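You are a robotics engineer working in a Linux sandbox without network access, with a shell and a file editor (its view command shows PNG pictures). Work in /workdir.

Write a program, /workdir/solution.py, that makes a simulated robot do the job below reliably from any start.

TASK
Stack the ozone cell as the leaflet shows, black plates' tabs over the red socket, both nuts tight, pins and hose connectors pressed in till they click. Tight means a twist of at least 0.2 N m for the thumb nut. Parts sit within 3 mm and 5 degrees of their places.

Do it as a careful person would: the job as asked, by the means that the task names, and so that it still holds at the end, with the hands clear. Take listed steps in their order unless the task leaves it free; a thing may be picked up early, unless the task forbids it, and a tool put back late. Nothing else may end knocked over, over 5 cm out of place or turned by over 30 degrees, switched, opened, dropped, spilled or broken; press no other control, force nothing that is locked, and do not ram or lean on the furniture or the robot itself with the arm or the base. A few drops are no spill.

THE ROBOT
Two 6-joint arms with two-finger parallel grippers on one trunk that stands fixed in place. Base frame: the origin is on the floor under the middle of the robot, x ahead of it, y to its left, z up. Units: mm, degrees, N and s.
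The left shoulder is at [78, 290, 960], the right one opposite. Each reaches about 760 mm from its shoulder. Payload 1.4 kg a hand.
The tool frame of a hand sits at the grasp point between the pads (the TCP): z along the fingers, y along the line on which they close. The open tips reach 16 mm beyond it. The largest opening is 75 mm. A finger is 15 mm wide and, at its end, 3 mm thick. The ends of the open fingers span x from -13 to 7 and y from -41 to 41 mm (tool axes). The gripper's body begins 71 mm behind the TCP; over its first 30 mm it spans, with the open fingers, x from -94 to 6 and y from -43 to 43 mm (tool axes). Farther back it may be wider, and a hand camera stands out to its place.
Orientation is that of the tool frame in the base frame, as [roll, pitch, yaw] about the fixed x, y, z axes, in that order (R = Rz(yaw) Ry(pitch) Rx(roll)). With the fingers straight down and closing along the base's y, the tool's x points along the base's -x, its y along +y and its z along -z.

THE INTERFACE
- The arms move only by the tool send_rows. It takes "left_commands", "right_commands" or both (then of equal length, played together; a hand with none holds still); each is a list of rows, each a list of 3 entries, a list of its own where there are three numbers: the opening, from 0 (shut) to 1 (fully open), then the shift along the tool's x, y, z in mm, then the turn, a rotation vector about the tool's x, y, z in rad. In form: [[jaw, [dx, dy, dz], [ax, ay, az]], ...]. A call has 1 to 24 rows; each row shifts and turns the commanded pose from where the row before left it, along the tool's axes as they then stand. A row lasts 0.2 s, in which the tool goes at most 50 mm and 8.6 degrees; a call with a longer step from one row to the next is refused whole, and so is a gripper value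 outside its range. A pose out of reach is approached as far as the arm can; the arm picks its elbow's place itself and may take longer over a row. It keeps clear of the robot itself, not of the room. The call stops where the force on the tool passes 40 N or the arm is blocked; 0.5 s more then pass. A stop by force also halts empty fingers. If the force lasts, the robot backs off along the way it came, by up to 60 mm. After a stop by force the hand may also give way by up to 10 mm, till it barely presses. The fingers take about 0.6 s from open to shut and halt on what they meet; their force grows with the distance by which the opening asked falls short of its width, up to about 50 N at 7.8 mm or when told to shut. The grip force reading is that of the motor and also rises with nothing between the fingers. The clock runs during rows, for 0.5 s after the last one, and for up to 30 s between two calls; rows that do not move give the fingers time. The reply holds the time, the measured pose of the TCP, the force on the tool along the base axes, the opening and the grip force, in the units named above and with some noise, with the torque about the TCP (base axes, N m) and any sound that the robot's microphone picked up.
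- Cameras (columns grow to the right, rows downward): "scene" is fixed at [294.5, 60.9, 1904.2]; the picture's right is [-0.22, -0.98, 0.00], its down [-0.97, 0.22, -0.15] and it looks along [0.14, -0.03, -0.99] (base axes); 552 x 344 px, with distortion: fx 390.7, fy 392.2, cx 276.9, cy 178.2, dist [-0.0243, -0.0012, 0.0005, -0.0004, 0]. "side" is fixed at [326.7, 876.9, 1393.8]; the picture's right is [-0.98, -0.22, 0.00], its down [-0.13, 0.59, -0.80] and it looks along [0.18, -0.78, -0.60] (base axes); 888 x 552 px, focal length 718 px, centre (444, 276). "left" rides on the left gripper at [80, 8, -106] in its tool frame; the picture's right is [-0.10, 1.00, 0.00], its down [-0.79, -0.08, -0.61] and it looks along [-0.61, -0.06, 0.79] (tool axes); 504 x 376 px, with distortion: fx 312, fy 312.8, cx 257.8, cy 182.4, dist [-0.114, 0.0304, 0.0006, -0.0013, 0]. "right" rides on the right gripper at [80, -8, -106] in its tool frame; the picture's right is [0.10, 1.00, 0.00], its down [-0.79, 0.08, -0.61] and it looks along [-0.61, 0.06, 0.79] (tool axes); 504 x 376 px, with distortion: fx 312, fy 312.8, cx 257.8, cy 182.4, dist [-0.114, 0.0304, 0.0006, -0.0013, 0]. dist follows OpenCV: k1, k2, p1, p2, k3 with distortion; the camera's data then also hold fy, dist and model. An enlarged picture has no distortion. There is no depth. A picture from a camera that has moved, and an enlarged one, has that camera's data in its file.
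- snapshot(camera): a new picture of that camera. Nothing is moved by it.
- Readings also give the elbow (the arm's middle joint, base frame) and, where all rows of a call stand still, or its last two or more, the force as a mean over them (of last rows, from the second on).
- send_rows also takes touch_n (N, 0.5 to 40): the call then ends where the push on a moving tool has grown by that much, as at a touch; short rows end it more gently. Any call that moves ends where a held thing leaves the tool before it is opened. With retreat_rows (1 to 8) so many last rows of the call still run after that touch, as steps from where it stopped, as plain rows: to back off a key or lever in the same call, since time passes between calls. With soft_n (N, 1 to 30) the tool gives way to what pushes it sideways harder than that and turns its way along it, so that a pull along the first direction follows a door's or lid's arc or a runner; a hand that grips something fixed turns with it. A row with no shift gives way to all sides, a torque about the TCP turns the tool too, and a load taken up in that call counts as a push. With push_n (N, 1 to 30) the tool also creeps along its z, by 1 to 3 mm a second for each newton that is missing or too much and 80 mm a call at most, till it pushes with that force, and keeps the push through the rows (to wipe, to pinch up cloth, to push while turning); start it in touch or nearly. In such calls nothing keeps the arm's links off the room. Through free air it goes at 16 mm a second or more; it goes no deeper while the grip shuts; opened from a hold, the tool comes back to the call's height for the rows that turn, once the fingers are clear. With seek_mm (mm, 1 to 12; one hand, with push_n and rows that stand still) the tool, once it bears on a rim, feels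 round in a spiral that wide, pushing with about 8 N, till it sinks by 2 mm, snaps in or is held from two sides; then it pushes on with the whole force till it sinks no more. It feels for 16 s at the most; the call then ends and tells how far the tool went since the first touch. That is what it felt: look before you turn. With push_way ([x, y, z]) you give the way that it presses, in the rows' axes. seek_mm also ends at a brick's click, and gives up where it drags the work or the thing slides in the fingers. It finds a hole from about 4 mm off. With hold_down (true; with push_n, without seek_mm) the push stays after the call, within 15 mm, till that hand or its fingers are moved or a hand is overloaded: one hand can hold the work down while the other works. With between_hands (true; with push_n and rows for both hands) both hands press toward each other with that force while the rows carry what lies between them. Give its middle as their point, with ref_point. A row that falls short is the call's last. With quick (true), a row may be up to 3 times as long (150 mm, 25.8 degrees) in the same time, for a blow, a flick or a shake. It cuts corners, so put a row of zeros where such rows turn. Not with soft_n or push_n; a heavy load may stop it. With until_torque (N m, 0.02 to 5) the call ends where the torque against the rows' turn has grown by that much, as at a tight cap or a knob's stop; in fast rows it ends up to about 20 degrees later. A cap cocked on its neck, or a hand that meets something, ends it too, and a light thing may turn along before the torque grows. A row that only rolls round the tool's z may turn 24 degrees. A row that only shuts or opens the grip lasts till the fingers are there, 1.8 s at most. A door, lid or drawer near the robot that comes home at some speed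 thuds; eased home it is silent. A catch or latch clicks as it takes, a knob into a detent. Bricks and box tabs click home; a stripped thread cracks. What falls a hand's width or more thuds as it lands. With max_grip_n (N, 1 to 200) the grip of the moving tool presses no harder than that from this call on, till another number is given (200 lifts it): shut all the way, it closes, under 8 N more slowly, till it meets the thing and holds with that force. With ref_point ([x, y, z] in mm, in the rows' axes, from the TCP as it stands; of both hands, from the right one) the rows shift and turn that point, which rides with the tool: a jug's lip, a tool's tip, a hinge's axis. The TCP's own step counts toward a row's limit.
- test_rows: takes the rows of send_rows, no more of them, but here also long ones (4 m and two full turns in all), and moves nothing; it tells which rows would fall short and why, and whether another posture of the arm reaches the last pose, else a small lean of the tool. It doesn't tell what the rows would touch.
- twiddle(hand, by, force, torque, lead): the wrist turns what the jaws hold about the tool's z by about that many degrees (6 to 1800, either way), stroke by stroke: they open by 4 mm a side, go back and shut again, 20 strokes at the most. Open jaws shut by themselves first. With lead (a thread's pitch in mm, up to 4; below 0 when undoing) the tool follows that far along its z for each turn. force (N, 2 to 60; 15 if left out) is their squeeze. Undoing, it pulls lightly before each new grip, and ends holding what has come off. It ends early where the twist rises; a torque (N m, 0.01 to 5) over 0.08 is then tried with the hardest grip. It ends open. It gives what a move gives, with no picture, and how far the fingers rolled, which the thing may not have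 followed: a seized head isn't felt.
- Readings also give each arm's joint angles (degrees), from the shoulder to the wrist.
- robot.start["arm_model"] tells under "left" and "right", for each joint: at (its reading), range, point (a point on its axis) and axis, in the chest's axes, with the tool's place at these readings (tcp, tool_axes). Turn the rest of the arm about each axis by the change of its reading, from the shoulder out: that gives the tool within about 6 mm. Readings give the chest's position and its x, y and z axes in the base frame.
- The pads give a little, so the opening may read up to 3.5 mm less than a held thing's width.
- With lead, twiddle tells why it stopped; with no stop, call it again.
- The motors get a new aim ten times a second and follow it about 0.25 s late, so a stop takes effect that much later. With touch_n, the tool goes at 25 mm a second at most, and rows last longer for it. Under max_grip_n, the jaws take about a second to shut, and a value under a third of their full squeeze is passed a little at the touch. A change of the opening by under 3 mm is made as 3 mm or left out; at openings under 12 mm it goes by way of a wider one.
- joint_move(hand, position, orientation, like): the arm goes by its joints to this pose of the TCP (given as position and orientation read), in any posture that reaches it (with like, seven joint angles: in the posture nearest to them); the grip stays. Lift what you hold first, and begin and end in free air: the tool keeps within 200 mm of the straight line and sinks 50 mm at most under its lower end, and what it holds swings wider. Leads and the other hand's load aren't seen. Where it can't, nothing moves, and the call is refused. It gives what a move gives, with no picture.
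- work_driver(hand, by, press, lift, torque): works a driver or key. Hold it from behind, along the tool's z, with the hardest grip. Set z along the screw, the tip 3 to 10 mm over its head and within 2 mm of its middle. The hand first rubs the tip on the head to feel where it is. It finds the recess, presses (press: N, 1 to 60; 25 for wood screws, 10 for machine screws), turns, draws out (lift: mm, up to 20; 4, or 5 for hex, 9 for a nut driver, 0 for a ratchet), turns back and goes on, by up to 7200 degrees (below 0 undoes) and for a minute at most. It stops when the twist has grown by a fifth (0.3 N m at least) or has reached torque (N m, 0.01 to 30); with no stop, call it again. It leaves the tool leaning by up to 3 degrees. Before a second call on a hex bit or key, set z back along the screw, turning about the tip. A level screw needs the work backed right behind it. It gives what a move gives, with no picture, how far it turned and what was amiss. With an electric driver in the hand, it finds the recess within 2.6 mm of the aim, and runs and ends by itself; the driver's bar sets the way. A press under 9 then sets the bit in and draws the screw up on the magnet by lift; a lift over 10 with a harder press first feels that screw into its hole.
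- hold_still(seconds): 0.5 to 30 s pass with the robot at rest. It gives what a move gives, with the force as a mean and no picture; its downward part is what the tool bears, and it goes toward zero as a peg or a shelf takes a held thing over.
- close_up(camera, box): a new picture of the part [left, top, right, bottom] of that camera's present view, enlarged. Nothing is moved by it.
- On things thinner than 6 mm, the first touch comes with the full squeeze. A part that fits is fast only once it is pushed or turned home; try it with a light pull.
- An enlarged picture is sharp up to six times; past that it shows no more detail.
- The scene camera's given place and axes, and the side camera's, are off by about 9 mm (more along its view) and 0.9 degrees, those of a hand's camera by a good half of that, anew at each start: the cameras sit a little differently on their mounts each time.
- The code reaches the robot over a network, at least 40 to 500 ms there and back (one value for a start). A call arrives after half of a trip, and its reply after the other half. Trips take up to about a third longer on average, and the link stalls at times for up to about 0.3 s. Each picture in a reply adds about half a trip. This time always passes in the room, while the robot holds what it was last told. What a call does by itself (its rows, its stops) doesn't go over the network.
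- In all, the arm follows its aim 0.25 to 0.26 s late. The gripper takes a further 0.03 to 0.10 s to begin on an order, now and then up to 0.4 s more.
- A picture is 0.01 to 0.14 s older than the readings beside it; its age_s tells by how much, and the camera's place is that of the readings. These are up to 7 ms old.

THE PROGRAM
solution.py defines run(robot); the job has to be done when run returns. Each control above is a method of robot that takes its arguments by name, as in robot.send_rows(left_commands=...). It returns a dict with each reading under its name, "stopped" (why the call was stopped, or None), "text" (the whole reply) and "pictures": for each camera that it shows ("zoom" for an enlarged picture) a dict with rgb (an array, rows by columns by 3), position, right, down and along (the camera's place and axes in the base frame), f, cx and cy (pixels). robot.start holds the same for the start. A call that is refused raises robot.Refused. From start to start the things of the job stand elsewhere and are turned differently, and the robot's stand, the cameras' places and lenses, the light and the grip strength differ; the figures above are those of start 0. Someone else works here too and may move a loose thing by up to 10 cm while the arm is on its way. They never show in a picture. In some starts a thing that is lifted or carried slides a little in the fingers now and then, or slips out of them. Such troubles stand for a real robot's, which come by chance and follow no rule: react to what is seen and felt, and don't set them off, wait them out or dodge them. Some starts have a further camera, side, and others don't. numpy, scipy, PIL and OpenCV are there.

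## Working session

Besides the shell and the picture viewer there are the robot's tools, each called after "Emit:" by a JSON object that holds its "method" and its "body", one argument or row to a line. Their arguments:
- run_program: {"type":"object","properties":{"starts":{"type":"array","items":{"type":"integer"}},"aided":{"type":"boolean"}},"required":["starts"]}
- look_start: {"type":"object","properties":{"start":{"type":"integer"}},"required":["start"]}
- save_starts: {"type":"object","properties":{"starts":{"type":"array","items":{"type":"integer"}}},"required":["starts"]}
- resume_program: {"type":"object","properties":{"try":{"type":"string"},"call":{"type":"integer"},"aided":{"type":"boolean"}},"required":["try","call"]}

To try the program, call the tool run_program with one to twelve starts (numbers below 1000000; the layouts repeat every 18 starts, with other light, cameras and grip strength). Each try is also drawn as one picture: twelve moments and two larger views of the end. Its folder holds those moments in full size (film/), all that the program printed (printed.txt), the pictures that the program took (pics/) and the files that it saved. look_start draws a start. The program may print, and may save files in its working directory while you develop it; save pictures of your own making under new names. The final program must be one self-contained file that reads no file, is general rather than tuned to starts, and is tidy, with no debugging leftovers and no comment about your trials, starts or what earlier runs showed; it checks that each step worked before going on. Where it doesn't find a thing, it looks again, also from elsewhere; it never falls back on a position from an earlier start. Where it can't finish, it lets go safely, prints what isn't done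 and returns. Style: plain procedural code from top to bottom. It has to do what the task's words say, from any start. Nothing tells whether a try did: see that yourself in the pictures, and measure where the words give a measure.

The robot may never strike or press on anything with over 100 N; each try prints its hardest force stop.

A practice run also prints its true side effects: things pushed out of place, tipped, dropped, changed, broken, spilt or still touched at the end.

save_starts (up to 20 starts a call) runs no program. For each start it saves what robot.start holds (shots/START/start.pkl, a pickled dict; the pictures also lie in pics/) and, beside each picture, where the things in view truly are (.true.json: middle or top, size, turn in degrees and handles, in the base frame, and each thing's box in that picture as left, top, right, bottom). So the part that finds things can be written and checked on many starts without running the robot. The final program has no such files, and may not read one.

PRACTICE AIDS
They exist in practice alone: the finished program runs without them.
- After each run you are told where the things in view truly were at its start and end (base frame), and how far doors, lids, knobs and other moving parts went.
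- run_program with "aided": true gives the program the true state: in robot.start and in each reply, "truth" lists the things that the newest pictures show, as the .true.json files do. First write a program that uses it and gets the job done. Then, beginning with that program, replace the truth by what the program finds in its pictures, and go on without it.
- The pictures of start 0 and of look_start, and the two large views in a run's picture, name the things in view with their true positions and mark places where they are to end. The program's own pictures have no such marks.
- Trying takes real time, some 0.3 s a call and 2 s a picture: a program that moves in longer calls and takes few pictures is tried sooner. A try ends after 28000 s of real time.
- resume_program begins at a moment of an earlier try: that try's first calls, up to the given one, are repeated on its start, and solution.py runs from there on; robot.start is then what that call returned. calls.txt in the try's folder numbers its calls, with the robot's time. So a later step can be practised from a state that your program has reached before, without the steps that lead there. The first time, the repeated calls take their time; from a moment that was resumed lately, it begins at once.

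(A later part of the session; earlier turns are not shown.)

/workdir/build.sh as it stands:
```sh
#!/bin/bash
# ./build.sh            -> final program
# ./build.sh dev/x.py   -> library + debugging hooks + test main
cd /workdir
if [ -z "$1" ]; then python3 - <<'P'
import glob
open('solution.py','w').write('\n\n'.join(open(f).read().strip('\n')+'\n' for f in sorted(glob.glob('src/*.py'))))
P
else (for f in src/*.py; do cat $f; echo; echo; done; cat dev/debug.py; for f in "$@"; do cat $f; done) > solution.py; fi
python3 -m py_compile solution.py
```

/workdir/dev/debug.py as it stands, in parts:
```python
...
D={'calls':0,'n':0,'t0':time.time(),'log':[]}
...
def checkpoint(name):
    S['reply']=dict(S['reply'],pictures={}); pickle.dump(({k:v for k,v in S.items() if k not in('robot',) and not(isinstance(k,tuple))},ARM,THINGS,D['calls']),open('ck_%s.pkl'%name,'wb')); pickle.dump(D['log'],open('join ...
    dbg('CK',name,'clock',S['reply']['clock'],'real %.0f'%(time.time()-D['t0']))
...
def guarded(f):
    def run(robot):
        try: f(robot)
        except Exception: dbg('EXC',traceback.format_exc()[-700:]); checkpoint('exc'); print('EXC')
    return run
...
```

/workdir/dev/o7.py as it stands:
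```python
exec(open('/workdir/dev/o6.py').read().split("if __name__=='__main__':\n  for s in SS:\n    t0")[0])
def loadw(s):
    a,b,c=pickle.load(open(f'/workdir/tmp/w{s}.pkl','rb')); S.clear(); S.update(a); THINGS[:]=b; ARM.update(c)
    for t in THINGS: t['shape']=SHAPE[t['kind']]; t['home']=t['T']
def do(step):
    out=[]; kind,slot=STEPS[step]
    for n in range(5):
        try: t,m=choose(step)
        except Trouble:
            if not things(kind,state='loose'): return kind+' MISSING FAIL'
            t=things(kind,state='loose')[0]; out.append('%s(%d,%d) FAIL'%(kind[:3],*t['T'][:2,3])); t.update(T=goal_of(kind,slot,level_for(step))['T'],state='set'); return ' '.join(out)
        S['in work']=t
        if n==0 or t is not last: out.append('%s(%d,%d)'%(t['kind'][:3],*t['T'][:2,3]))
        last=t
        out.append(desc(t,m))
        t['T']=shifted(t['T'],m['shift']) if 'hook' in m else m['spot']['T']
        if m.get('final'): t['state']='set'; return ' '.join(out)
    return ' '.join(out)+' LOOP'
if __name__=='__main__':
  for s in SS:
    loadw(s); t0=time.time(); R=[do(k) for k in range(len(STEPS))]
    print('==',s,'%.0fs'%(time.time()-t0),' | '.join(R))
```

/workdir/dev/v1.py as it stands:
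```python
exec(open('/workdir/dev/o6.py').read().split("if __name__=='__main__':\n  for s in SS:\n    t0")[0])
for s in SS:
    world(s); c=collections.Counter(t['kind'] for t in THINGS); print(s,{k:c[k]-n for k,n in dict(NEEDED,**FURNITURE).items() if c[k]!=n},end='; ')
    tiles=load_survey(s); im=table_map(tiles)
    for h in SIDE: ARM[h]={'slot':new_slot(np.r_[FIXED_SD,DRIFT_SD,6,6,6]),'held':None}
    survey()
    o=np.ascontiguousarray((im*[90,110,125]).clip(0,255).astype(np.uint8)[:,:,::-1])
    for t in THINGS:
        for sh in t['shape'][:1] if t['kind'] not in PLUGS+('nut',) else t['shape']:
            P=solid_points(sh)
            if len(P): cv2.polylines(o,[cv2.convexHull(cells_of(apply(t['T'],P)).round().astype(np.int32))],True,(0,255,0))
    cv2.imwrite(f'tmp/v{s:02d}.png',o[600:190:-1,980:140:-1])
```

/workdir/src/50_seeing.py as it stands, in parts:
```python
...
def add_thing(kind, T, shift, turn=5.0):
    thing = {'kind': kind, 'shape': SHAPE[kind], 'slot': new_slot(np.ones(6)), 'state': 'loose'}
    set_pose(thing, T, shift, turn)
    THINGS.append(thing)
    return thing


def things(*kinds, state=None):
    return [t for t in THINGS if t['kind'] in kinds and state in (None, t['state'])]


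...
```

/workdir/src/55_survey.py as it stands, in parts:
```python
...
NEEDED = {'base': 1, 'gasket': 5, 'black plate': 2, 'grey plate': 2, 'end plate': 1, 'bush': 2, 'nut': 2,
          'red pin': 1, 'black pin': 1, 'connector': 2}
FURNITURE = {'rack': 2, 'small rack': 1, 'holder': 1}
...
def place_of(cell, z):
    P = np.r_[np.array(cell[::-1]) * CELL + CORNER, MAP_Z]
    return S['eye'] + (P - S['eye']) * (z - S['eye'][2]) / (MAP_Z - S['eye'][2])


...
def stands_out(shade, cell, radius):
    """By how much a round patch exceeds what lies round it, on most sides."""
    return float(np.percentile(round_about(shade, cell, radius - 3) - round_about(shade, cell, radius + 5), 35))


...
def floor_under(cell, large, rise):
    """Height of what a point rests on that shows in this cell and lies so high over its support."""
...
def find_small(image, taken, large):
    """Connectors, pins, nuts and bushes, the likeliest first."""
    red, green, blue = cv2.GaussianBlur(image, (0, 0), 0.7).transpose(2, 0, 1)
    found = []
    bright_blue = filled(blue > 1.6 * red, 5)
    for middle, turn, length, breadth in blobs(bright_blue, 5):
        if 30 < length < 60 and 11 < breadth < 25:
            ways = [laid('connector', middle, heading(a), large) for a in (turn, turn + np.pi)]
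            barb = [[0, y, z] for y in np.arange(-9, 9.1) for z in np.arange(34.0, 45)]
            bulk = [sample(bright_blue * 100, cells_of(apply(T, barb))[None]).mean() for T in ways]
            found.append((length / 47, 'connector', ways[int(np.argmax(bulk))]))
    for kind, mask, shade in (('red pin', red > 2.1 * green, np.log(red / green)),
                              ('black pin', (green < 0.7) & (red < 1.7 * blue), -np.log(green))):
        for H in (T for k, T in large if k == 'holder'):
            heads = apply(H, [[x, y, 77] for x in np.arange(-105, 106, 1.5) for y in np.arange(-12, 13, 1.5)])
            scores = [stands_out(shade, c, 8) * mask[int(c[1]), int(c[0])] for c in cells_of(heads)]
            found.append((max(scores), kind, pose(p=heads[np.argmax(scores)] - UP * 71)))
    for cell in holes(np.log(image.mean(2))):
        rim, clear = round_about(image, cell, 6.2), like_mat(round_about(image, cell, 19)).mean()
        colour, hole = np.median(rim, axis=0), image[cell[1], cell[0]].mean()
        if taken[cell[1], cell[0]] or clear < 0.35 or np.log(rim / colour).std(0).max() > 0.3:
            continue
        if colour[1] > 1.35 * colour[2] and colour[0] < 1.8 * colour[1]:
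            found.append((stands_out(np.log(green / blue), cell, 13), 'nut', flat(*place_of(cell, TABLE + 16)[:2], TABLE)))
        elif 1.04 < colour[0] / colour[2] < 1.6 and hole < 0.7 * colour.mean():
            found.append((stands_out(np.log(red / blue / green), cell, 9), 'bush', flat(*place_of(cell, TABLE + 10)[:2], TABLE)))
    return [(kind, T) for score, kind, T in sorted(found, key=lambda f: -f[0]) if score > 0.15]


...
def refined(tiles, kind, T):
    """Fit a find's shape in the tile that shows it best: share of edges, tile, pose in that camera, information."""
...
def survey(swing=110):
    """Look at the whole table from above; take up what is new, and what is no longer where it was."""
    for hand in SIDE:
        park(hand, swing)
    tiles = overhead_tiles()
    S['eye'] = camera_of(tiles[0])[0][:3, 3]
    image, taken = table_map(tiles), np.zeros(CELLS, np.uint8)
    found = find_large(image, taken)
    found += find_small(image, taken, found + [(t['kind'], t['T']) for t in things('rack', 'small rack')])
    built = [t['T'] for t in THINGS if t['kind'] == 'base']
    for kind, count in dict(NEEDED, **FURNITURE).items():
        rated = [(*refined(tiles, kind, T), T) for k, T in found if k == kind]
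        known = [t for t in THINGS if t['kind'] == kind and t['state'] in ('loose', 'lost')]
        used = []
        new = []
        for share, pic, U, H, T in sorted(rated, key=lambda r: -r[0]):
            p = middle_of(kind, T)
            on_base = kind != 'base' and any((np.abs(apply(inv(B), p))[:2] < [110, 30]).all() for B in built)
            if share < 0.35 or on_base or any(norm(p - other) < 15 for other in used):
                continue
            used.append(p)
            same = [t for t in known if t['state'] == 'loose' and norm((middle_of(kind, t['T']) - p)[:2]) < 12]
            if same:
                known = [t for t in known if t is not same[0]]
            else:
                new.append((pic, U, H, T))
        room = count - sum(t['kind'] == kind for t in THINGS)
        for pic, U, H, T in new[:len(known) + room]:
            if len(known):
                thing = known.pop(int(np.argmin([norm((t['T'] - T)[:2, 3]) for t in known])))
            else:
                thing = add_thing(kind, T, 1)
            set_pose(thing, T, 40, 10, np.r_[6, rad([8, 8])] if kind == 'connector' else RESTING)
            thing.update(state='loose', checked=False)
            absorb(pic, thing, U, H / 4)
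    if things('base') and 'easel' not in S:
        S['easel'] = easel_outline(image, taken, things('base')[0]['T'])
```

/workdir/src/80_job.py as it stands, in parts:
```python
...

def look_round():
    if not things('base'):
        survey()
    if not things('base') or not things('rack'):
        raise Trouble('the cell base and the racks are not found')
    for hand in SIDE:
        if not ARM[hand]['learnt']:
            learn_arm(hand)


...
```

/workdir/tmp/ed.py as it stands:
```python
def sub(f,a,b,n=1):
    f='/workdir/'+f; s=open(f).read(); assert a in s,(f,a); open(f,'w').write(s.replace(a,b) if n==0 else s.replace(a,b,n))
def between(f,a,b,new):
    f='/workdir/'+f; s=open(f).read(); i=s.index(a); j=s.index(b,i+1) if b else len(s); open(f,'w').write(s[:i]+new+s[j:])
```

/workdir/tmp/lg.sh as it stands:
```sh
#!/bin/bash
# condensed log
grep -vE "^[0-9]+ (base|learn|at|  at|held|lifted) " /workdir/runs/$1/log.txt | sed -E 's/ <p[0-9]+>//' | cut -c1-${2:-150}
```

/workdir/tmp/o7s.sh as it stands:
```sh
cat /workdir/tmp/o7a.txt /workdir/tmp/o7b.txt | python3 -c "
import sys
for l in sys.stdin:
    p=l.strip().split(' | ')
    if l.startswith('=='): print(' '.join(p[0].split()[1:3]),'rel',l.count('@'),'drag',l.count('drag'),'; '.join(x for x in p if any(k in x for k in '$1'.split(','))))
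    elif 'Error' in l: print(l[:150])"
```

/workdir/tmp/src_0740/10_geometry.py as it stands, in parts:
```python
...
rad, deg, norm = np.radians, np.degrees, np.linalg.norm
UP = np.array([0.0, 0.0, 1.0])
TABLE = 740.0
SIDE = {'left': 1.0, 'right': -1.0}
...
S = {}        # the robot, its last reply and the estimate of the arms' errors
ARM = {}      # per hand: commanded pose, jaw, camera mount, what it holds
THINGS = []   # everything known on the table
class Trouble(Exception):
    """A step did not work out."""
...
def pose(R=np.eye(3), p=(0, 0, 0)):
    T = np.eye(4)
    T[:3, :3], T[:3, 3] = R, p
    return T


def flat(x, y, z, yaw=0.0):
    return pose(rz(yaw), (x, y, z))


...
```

```bash
cd /workdir; python3 - <<'E'
import sys; sys.path.insert(0,'tmp'); from ed import *
f='src/55_survey.py'
sub(f,"""    for kind, count in dict(NEEDED, **FURNITURE).items():
        rated = [(*refined(tiles, kind, T), T) for k, T in found if k == kind]
        known = [t for t in THINGS if t['kind'] == kind and t['state'] in ('loose', 'lost')]
        used = []
        new = []
        for share, pic, U, H, T in sorted(rated, key=lambda r: -r[0]):
""","""    rated = sorted([(*refined(tiles, kind, T), T, kind) for kind, T in found], key=lambda r: -r[0])
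    for kind, count in dict(NEEDED, **FURNITURE).items():
        known = [t for t in THINGS if t['kind'] == kind and t['state'] in ('loose', 'lost')]
        used, new = [], []
        for share, pic, U, H, T, _ in (r for r in rated if r[-1] == kind):
""")
sub(f,"""            found.append((stands_out(np.log(green / blue), cell, 13), 'nut', flat(*place_of(cell, TABLE + 16)[:2], TABLE)))
""","""            top = place_of(cell, floor_under(cell, large, 16) + 16)
            found.append((stands_out(np.log(green / blue), cell, 13), 'nut', pose(p=top - UP * 16)))
""")
sub(f,"""            found.append((stands_out(np.log(red / blue / green), cell, 9), 'bush', flat(*place_of(cell, TABLE + 10)[:2], TABLE)))
""","""            top = place_of(cell, floor_under(cell, large, 10) + 10)
            found.append((stands_out(np.log(red / blue / green), cell, 9), 'bush', pose(p=top - UP * 10)))
""")
f='src/80_job.py'
between(f,"def look_round():","    for hand in SIDE:\n        if not ARM","""def missing():
    return [kind for kind, count in NEEDED.items() if sum(t['state'] != 'lost' for t in things(kind)) < count]


def look_round():
    for swing in (110, 135, 80):
        if missing():
            survey(swing)
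    if not things('base') or not things('rack'):
        raise Trouble('the cell base and the racks are not found')
""")
E
sed -n '/^def missing/,/^def run/p' src/80_job.py
cat > dev/m1.py <<'E'
D['limit']=2600; D['real']=6000
_do_step=do_step
def do_step(step):
    if 'views' not in S: S['views']={k:{a:b for a,b in v.items() if a!='rgb'} for k,v in S['robot'].start['pictures'].items()}; checkpoint('start')
    _do_step(step); checkpoint(str(step))
run=guarded(run)
E
cat tmp/ed.py; ./build.sh dev/m1.py; (python3 dev/v1.py 17 > tmp/v1.txt 2>&1; nice python3 dev/o7.py 0 1 2 3 4 5 6 7 8 > tmp/o7a.txt 2>&1; nice python3 dev/o7.py 9 10 11 12 13 14 15 16 17 > tmp/o7b.txt 2>&1 ) > /dev/null 2>&1 &
sleep 100; cat tmp/v1.txt; cat tmp/o7a.txt
```

```text
def missing():
    return [kind for kind, count in NEEDED.items() if sum(t['state'] != 'lost' for t in things(kind)) < count]


def look_round():
    for swing in (110, 135, 80):
        if missing():
            survey(swing)
    if not things('base') or not things('rack'):
        raise Trouble('the cell base and the racks are not found')
    for hand in SIDE:
        if not ARM[hand]['learnt']:
            learn_arm(hand)


def run(robot):
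def sub(f,a,b,n=1):
    f='/workdir/'+f; s=open(f).read(); assert a in s,(f,a); open(f,'w').write(s.replace(a,b) if n==0 else s.replace(a,b,n))
def between(f,a,b,new):
    f='/workdir/'+f; s=open(f).read(); i=s.index(a); j=s.index(b,i+1) if b else len(s); open(f,'w').write(s[:i]+new+s[j:])
17 {}; 
```

```bash
cd /workdir; python3 - <<'E'
import sys; sys.path.insert(0,'tmp'); from ed import *
f='src/55_survey.py'
sub(f,"""        room = count - sum(t['kind'] == kind for t in THINGS)
        for pic, U, H, T in new[:len(known) + room]:
            if len(known):
                thing = known.pop(int(np.argmin([norm((t['T'] - T)[:2, 3]) for t in known])))
            else:
                thing = add_thing(kind, T, 1)
""","""        for pic, U, H, T in new[:len(known) + count - len(things(kind))]:
            if len(things(kind)) < count:
                thing = add_thing(kind, T, 1)
            else:
                thing = known.pop(int(np.argmin([norm((t['T'] - T)[:2, 3]) + 500 * (t['state'] != 'lost') for t in known])))
""")
E
./build.sh dev/m1.py; sleep 60; cat tmp/o7a.txt
```

```text
(no output)
```

Emit:
{"method": "run_program", "body": {
  "starts": [2,4,8,10,11]
}}

```text
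start 2: the program ran to its end; ended at 2700 s after 1195 calls; force stops 0; side effects: none; picture: runs/039_start2/film.png
truly, at the start (base frame, mm): cell gasket middle [410.0, 327.0, 759.0], turned -79.0 degrees; anode plate middle [570.0, 375.0, 758.0], turned -79.0 degrees; cell gasket middle [492.0, 342.0, 759.0], turned -79.0 degrees; cathode plate middle [651.0, 390.0, 758.0], turned -79.0 degrees; cell gasket middle [364.0, -254.0, 759.0], turned -86.0 degrees; anode plate middle [611.0, -221.0, 758.0], turned -86.0 degrees; cell gasket middle [446.0, -248.0, 759.0], turned -86.0 degrees; cathode plate middle [528.0, -226.0, 758.0], turned -86.0 degrees; cell gasket middle [617.0, -37.0, 759.0], turned -107.0 degrees; end plate middle [653.0, 147.0, 749.0], turned -67.0 degrees; spacer bush middle [327.0, 110.0, 745.0], turned 61.0 degrees; spacer bush middle [382.0, 106.0, 745.0], turned -33.0 degrees; thumb nut middle [392.0, 183.0, 748.0], turned 23.0 degrees; hose connector middle [454.0, -468.0, 748.0], turned -17.0 degrees; red terminal pin middle [463.0, -402.0, 787.0], turned -175.0 degrees; thumb nut middle [345.0, 21.0, 748.0], turned 44.0 degrees
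truly, at the end (base frame, mm): cell gasket middle [500.0, 40.0, 784.0], turned 90.0 degrees; anode plate middle [500.0, 58.0, 774.0], turned -90.0 degrees; cell gasket middle [501.0, 39.0, 770.0], turned 90.0 degrees; cathode plate middle [500.0, 23.0, 794.0], turned 90.0 degrees; cell gasket middle [500.0, 39.0, 791.0], turned -90.0 degrees; anode plate middle [500.0, 58.0, 787.0], turned -90.0 degrees; cell gasket middle [499.0, 40.0, 777.0], turned 90.0 degrees; cathode plate middle [500.0, 23.0, 780.0], turned 90.0 degrees; cell gasket middle [500.0, 41.0, 798.0], turned -90.0 degrees; end plate middle [500.0, 41.0, 809.0], turned -90.0 degrees; spacer bush middle [500.0, 102.0, 817.0], turned -90.0 degrees; spacer bush middle [499.0, -22.0, 817.0], turned 87.0 degrees; thumb nut middle [500.0, 102.0, 830.0], turned 85.0 degrees; hose connector middle [500.0, 21.0, 827.0], turned -176.0 degrees; red terminal pin middle [500.0, 138.0, 795.0], turned -142.0 degrees; thumb nut middle [500.0, -22.0, 830.0], turned 105.0 degrees
Trying again: the nut does not get tight
Trying again: the nut does not get tight
Trying again: the connector is not where it was
Trying again: the connector is not where it was

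start 4: the program ran to its end; ended at 1897 s after 745 calls; force stops 0; side effects: none; picture: runs/039_start4/film.png
truly, at the start (base frame, mm): cell gasket middle [331.0, 463.0, 759.0], turned -96.0 degrees; anode plate middle [498.0, 463.0, 758.0], turned -96.0 degrees; cell gasket middle [414.0, 455.0, 759.0], turned -96.0 degrees; cathode plate middle [580.0, 455.0, 758.0], turned -96.0 degrees; cell gasket middle [290.0, -145.0, 759.0], turned -87.0 degrees; anode plate middle [538.0, -117.0, 758.0], turned -87.0 degrees; cell gasket middle [373.0, -141.0, 759.0], turned -87.0 degrees; cathode plate middle [455.0, -120.0, 758.0], turned -87.0 degrees; cell gasket middle [599.0, 72.0, 759.0], turned -92.0 degrees; end plate middle [610.0, 254.0, 749.0], turned -69.0 degrees; spacer bush middle [353.0, -16.0, 745.0], turned 19.0 degrees; spacer bush middle [392.0, 295.0, 745.0], turned 89.0 degrees; thumb nut middle [283.0, 110.0, 748.0], turned -84.0 degrees; hose connector middle [250.0, 2.0, 748.0], turned 168.0 degrees; red terminal pin middle [428.0, -310.0, 787.0], turned 158.0 degrees; thumb nut middle [276.0, 215.0, 748.0], turned -101.0 degrees
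truly, at the end (base frame, mm): cell gasket middle [451.0, 139.0, 784.0], turned 90.0 degrees; anode plate middle [450.0, 157.0, 774.0], turned -90.0 degrees; cell gasket middle [451.0, 139.0, 770.0], turned 90.0 degrees; cathode plate middle [449.0, 124.0, 794.0], turned 90.0 degrees; cell gasket middle [450.0, 139.0, 791.0], turned -90.0 degrees; anode plate middle [450.0, 158.0, 787.0], turned -91.0 degrees; cell gasket middle [451.0, 140.0, 777.0], turned -91.0 degrees; cathode plate middle [451.0, 122.0, 780.0], turned 90.0 degrees; cell gasket middle [450.0, 140.0, 798.0], turned -91.0 degrees; end plate middle [451.0, 141.0, 809.0], turned -90.0 degrees; spacer bush middle [449.0, 201.0, 817.0], turned 32.0 degrees; spacer bush middle [450.0, 78.0, 817.0], turned 134.0 degrees; thumb nut middle [450.0, 202.0, 830.0], turned -86.0 degrees; hose connector middle [250.0, 2.0, 748.0], turned 168.0 degrees; red terminal pin middle [333.0, -3.0, 748.0], turned -148.0 degrees; thumb nut middle [450.0, 78.0, 830.0], turned 100.0 degrees
Trying again: the pin does not find its socket
Trying again: no red pin can be reached
Trying again: no red pin can be reached
Trying again: no red pin can be reached
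Trying again: no red pin can be reached
Trying again: no red pin can be reached
Stopped: too many mishaps in a row. Not done: red pin, black pin, connector, connector

start 8: the program ran to its end; ended at 3219 s after 2120 calls; force stops 0; side effects: none; picture: runs/039_start8/film.png
truly, at the start (base frame, mm): cell gasket middle [309.0, 365.0, 759.0], turned -89.0 degrees; anode plate middle [474.0, 385.0, 758.0], turned -89.0 degrees; cell gasket middle [392.0, 367.0, 759.0], turned -89.0 degrees; cathode plate middle [557.0, 386.0, 758.0], turned -89.0 degrees; cell gasket middle [279.0, -182.0, 759.0], turned -93.0 degrees; anode plate middle [529.0, -177.0, 758.0], turned -93.0 degrees; cell gasket middle [362.0, -186.0, 759.0], turned -93.0 degrees; cathode plate middle [446.0, -173.0, 758.0], turned -93.0 degrees; cell gasket middle [588.0, 16.0, 759.0], turned -93.0 degrees; end plate middle [594.0, 186.0, 749.0], turned -84.0 degrees; spacer bush middle [328.0, 503.0, 745.0], turned -144.0 degrees; spacer bush middle [274.0, 104.0, 745.0], turned 89.0 degrees; thumb nut middle [331.0, 90.0, 748.0], turned -108.0 degrees; hose connector middle [548.0, -385.0, 748.0], turned 174.0 degrees; red terminal pin middle [433.0, -315.0, 787.0], turned 178.0 degrees; thumb nut middle [367.0, -12.0, 748.0], turned 16.0 degrees
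truly, at the end (base frame, mm): cell gasket middle [450.0, 90.0, 784.0], turned 89.0 degrees; anode plate middle [451.0, 107.0, 773.0], turned -91.0 degrees; cathode plate middle [450.0, 73.0, 794.0], turned 89.0 degrees; cell gasket middle [450.0, 89.0, 791.0], turned -91.0 degrees; anode plate middle [450.0, 106.0, 787.0], turned -90.0 degrees; cell gasket middle [451.0, 89.0, 777.0], turned -91.0 degrees; cathode plate middle [450.0, 74.0, 780.0], turned 89.0 degrees; cell gasket middle [451.0, 91.0, 798.0], turned -91.0 degrees; end plate middle [451.0, 89.0, 809.0], turned 89.0 degrees; spacer bush middle [450.0, 29.0, 817.0], turned 150.0 degrees; spacer bush middle [451.0, 152.0, 817.0], turned -168.0 degrees; thumb nut middle [449.0, 28.0, 830.0], turned -49.0 degrees; hose connector middle [548.0, -385.0, 748.0], turned 174.0 degrees; red terminal pin middle [433.0, -315.0, 787.0], turned 178.0 degrees; thumb nut middle [450.0, 152.0, 830.0], turned 59.0 degrees; hose connector middle [455.0, -368.0, 748.0], turned 163.0 degrees
Trying again: the left arm was stopped: stopped in row 5 (left hand): the held thing left the tool; the commanded pose is now the measured one
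Trying again: the nut does not get tight
Trying again: the nut does not get tight
Trying again: the nut does not get tight
Trying again: the nut does not get tight
Trying again: the nut does not get tight
Trying again: the nut does not get tight
Stopped: too many mishaps in a row. Not done: nut, red pin, black pin, connector, connector

start 10: the program ran to its end; ended at 589 s after 253 calls; force stops 0; side effects: none; picture: runs/039_start10/film.png
truly, at the start (base frame, mm): cell gasket middle [433.0, 439.0, 759.0], turned -77.0 degrees; anode plate middle [590.0, 494.0, 758.0], turned -77.0 degrees; cell gasket middle [514.0, 458.0, 759.0], turned -77.0 degrees; cathode plate middle [671.0, 513.0, 758.0], turned -77.0 degrees; cell gasket middle [391.0, -149.0, 759.0], turned -91.0 degrees; anode plate middle [640.0, -137.0, 758.0], turned -91.0 degrees; cell gasket middle [474.0, -150.0, 759.0], turned -91.0 degrees; cathode plate middle [557.0, -135.0, 758.0], turned -91.0 degrees; cell gasket middle [630.0, 64.0, 759.0], turned -105.0 degrees; end plate middle [634.0, 261.0, 749.0], turned -85.0 degrees; spacer bush middle [361.0, 54.0, 745.0], turned -56.0 degrees; spacer bush middle [298.0, 230.0, 745.0], turned -36.0 degrees; thumb nut middle [515.0, 308.0, 748.0], turned 96.0 degrees; hose connector middle [309.0, -238.0, 748.0], turned -25.0 degrees; red terminal pin middle [526.0, -271.0, 787.0], turned -178.0 degrees; thumb nut middle [318.0, 280.0, 748.0], turned 20.0 degrees
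truly, at the end (base frame, mm): cell gasket middle [433.0, 439.0, 759.0], turned -77.0 degrees; anode plate middle [524.0, 480.0, 758.0], turned -76.0 degrees; cell gasket middle [500.0, 141.0, 770.0], turned 90.0 degrees; cathode plate middle [671.0, 513.0, 758.0], turned -77.0 degrees; cell gasket middle [391.0, -149.0, 759.0], turned -91.0 degrees; anode plate middle [640.0, -137.0, 758.0], turned -91.0 degrees; cell gasket middle [474.0, -150.0, 759.0], turned -91.0 degrees; cathode plate middle [557.0, -135.0, 758.0], turned -91.0 degrees; cell gasket middle [630.0, 64.0, 759.0], turned -105.0 degrees; end plate middle [634.0, 261.0, 749.0], turned -85.0 degrees; spacer bush middle [361.0, 54.0, 745.0], turned -56.0 degrees; spacer bush middle [298.0, 230.0, 745.0], turned -36.0 degrees; thumb nut middle [515.0, 308.0, 748.0], turned 96.0 degrees; hose connector middle [309.0, -238.0, 748.0], turned -25.0 degrees; red terminal pin middle [526.0, -271.0, 787.0], turned -178.0 degrees; thumb nut middle [318.0, 280.0, 748.0], turned 20.0 degrees
Trying again: the gasket sticks on the studs
Trying again: the fingers missed the black plate
Trying again: the left arm was stopped: stopped in row 1 (left hand): the held thing left the tool; the commanded pose is now the measured one
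Trying again: the left arm was stopped: stopped in row 3 (left hand): the held thing left the tool; the commanded pose is now the measured one
Trying again: the black plate does not show in the fingers
Trying again: the left arm was stopped: stopped in row 4 (left hand): the held thing left the tool; the commanded pose is now the measured one
Trying again: the fingers missed the black plate
Stopped: too many mishaps in a row. Not done: black plate, gasket, grey plate, gasket, black plate, gasket, grey plate, gasket, end plate, bush, bush, nut, nut, red pin, black pin, connector, connector

start 11: the program ran to its end; ended at 307 s after 119 calls; force stops 0; side effects: none; picture: runs/039_start11/film.png
truly, at the start (base frame, mm): cell gasket middle [325.0, 472.0, 759.0], turned -99.0 degrees; anode plate middle [491.0, 463.0, 758.0], turned -99.0 degrees; cell gasket middle [407.0, 459.0, 759.0], turned -99.0 degrees; cathode plate middle [573.0, 450.0, 758.0], turned -99.0 degrees; cell gasket middle [300.0, -130.0, 759.0], turned -90.0 degrees; anode plate middle [549.0, -113.0, 758.0], turned -90.0 degrees; cell gasket middle [383.0, -130.0, 759.0], turned -90.0 degrees; cathode plate middle [466.0, -113.0, 758.0], turned -90.0 degrees; cell gasket middle [618.0, 52.0, 759.0], turned -99.0 degrees; end plate middle [610.0, 224.0, 749.0], turned 92.0 degrees; spacer bush middle [350.0, 123.0, 745.0], turned 144.0 degrees; spacer bush middle [300.0, 124.0, 745.0], turned -85.0 degrees; thumb nut middle [379.0, -18.0, 748.0], turned 112.0 degrees; hose connector middle [618.0, -100.0, 748.0], turned -58.0 degrees; red terminal pin middle [567.0, -317.0, 787.0], turned 157.0 degrees; thumb nut middle [253.0, 40.0, 748.0], turned 140.0 degrees
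truly, at the end (base frame, mm): cell gasket middle [325.0, 472.0, 759.0], turned -99.0 degrees; anode plate middle [492.0, 463.0, 758.0], turned -99.0 degrees; cell gasket middle [407.0, 459.0, 759.0], turned -99.0 degrees; cathode plate middle [574.0, 450.0, 758.0], turned -99.0 degrees; cell gasket middle [300.0, -130.0, 759.0], turned -90.0 degrees; anode plate middle [549.0, -113.0, 758.0], turned -90.0 degrees; cell gasket middle [383.0, -130.0, 759.0], turned -90.0 degrees; cathode plate middle [466.0, -113.0, 758.0], turned -90.0 degrees; cell gasket middle [618.0, 52.0, 759.0], turned -99.0 degrees; end plate middle [610.0, 224.0, 749.0], turned 92.0 degrees; spacer bush middle [350.0, 123.0, 745.0], turned 144.0 degrees; spacer bush middle [300.0, 124.0, 745.0], turned -85.0 degrees; thumb nut middle [379.0, -18.0, 748.0], turned 112.0 degrees; hose connector middle [618.0, -100.0, 748.0], turned -58.0 degrees; red terminal pin middle [567.0, -317.0, 787.0], turned 157.0 degrees; thumb nut middle [253.0, 40.0, 748.0], turned 140.0 degrees
Trying again: the fingers do not get down beside the gasket
Trying again: the fingers do not get down beside the gasket
Trying again: the fingers do not get down beside the gasket
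Trying again: the fingers do not get down beside the gasket
Trying again: the fingers do not get down beside the gasket
Trying again: the fingers do not get down beside the gasket
Stopped: too many mishaps in a row. Not done: gasket, black plate, gasket, grey plate, gasket, black plate, gasket, grey plate, gasket, end plate, bush, bush, nut, nut, red pin, black pin, connector, connector
```

```bash
cd /workdir; bash tmp/o7s.sh FAIL,LOOP,o0; tmp/lg.sh 039_start11 | head -30
```

```text
0 41s rel 4 drag 3 
1 13s rel 1 drag 0 gasket MISSING FAIL
2 8s rel 0 drag 1 bla(612,-237) FAIL
3 29s rel 2 drag 1 
4 7s rel 1 drag 0 
5 22s rel 2 drag 3 end(675,77) FAIL
6 21s rel 2 drag 2 
7 22s rel 1 drag 0 
8 19s rel 0 drag 0 
9 29s rel 3 drag 1 
10 20s rel 2 drag 4 
11 49s rel 4 drag 0 
12 19s rel 2 drag 1 bla(648,-214) FAIL
13 29s rel 2 drag 0 
14 32s rel 1 drag 1 
15 20s rel 2 drag 1 bla(620,-147) FAIL
16 6s rel 0 drag 1 
17 13s rel 2 drag 2 
37 CK start clock 98.5 real 94
37 move 0 gasket [458.9 449.3 757. ] l[w10 10/0>10/0 d5]
42 look gasket (0.61 224 7.25) [459.9 449.1 756.7]
44 down 9.58 [0.7 1.3 9.6] (0.80 0.50 6.30)
44 TROUBLE the fingers do not get down beside the gasket
52 move 0 gasket [459.9 449.1 756.7] l[w10 10/0>10/0 d5]
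56 look gasket (0.61 226 2.23) [460.1 449.1 756.6]
58 down 9.69 [-0.1 0.9 9.7] (-4.10 -1.10 4.60)
58 TROUBLE the fingers do not get down beside the gasket
67 move 0 gasket [460.1 449.1 756.6] l[w10 10/0>10/0 d5]
71 look gasket (0.61 227 3.55) [459.8 449. 756.3]
73 down 9.14 [-0.9 1.6 9.1] (-2.70 -0.60 5.10)
73 TROUBLE the fingers do not get down beside the gasket
81 move 0 gasket [459.8 449. 756.3] l[w10 10/0>10/0 d5]
85 look gasket (0.57 222 2.23) [459.8 449. 756.2]
87 down 9.34 [-0.9 -0.2 9.3] (-1.70 -0.90 4.40)
87 TROUBLE the fingers do not get down beside the gasket
96 move 0 gasket [459.8 449. 756.2] l[w10 10/0>10/0 d5]
100 look gasket (0.62 224 0.93) [459.8 449. 756.1]
102 down 9.78 [-0.2 1. 9.8] (-0.80 -0.50 3.80)
102 TROUBLE the fingers do not get down beside the gasket
110 move 0 gasket [459.8 449. 756.1] l[w10 10/0>10/0 d5]
114 look gasket (0.60 217 2.13) [459.7 449. 756. ]
116 down 9.29 [-0.6 0.7 9.3] (-1.00 -1.30 5.50)
116 TROUBLE the fingers do not get down beside the gasket
```

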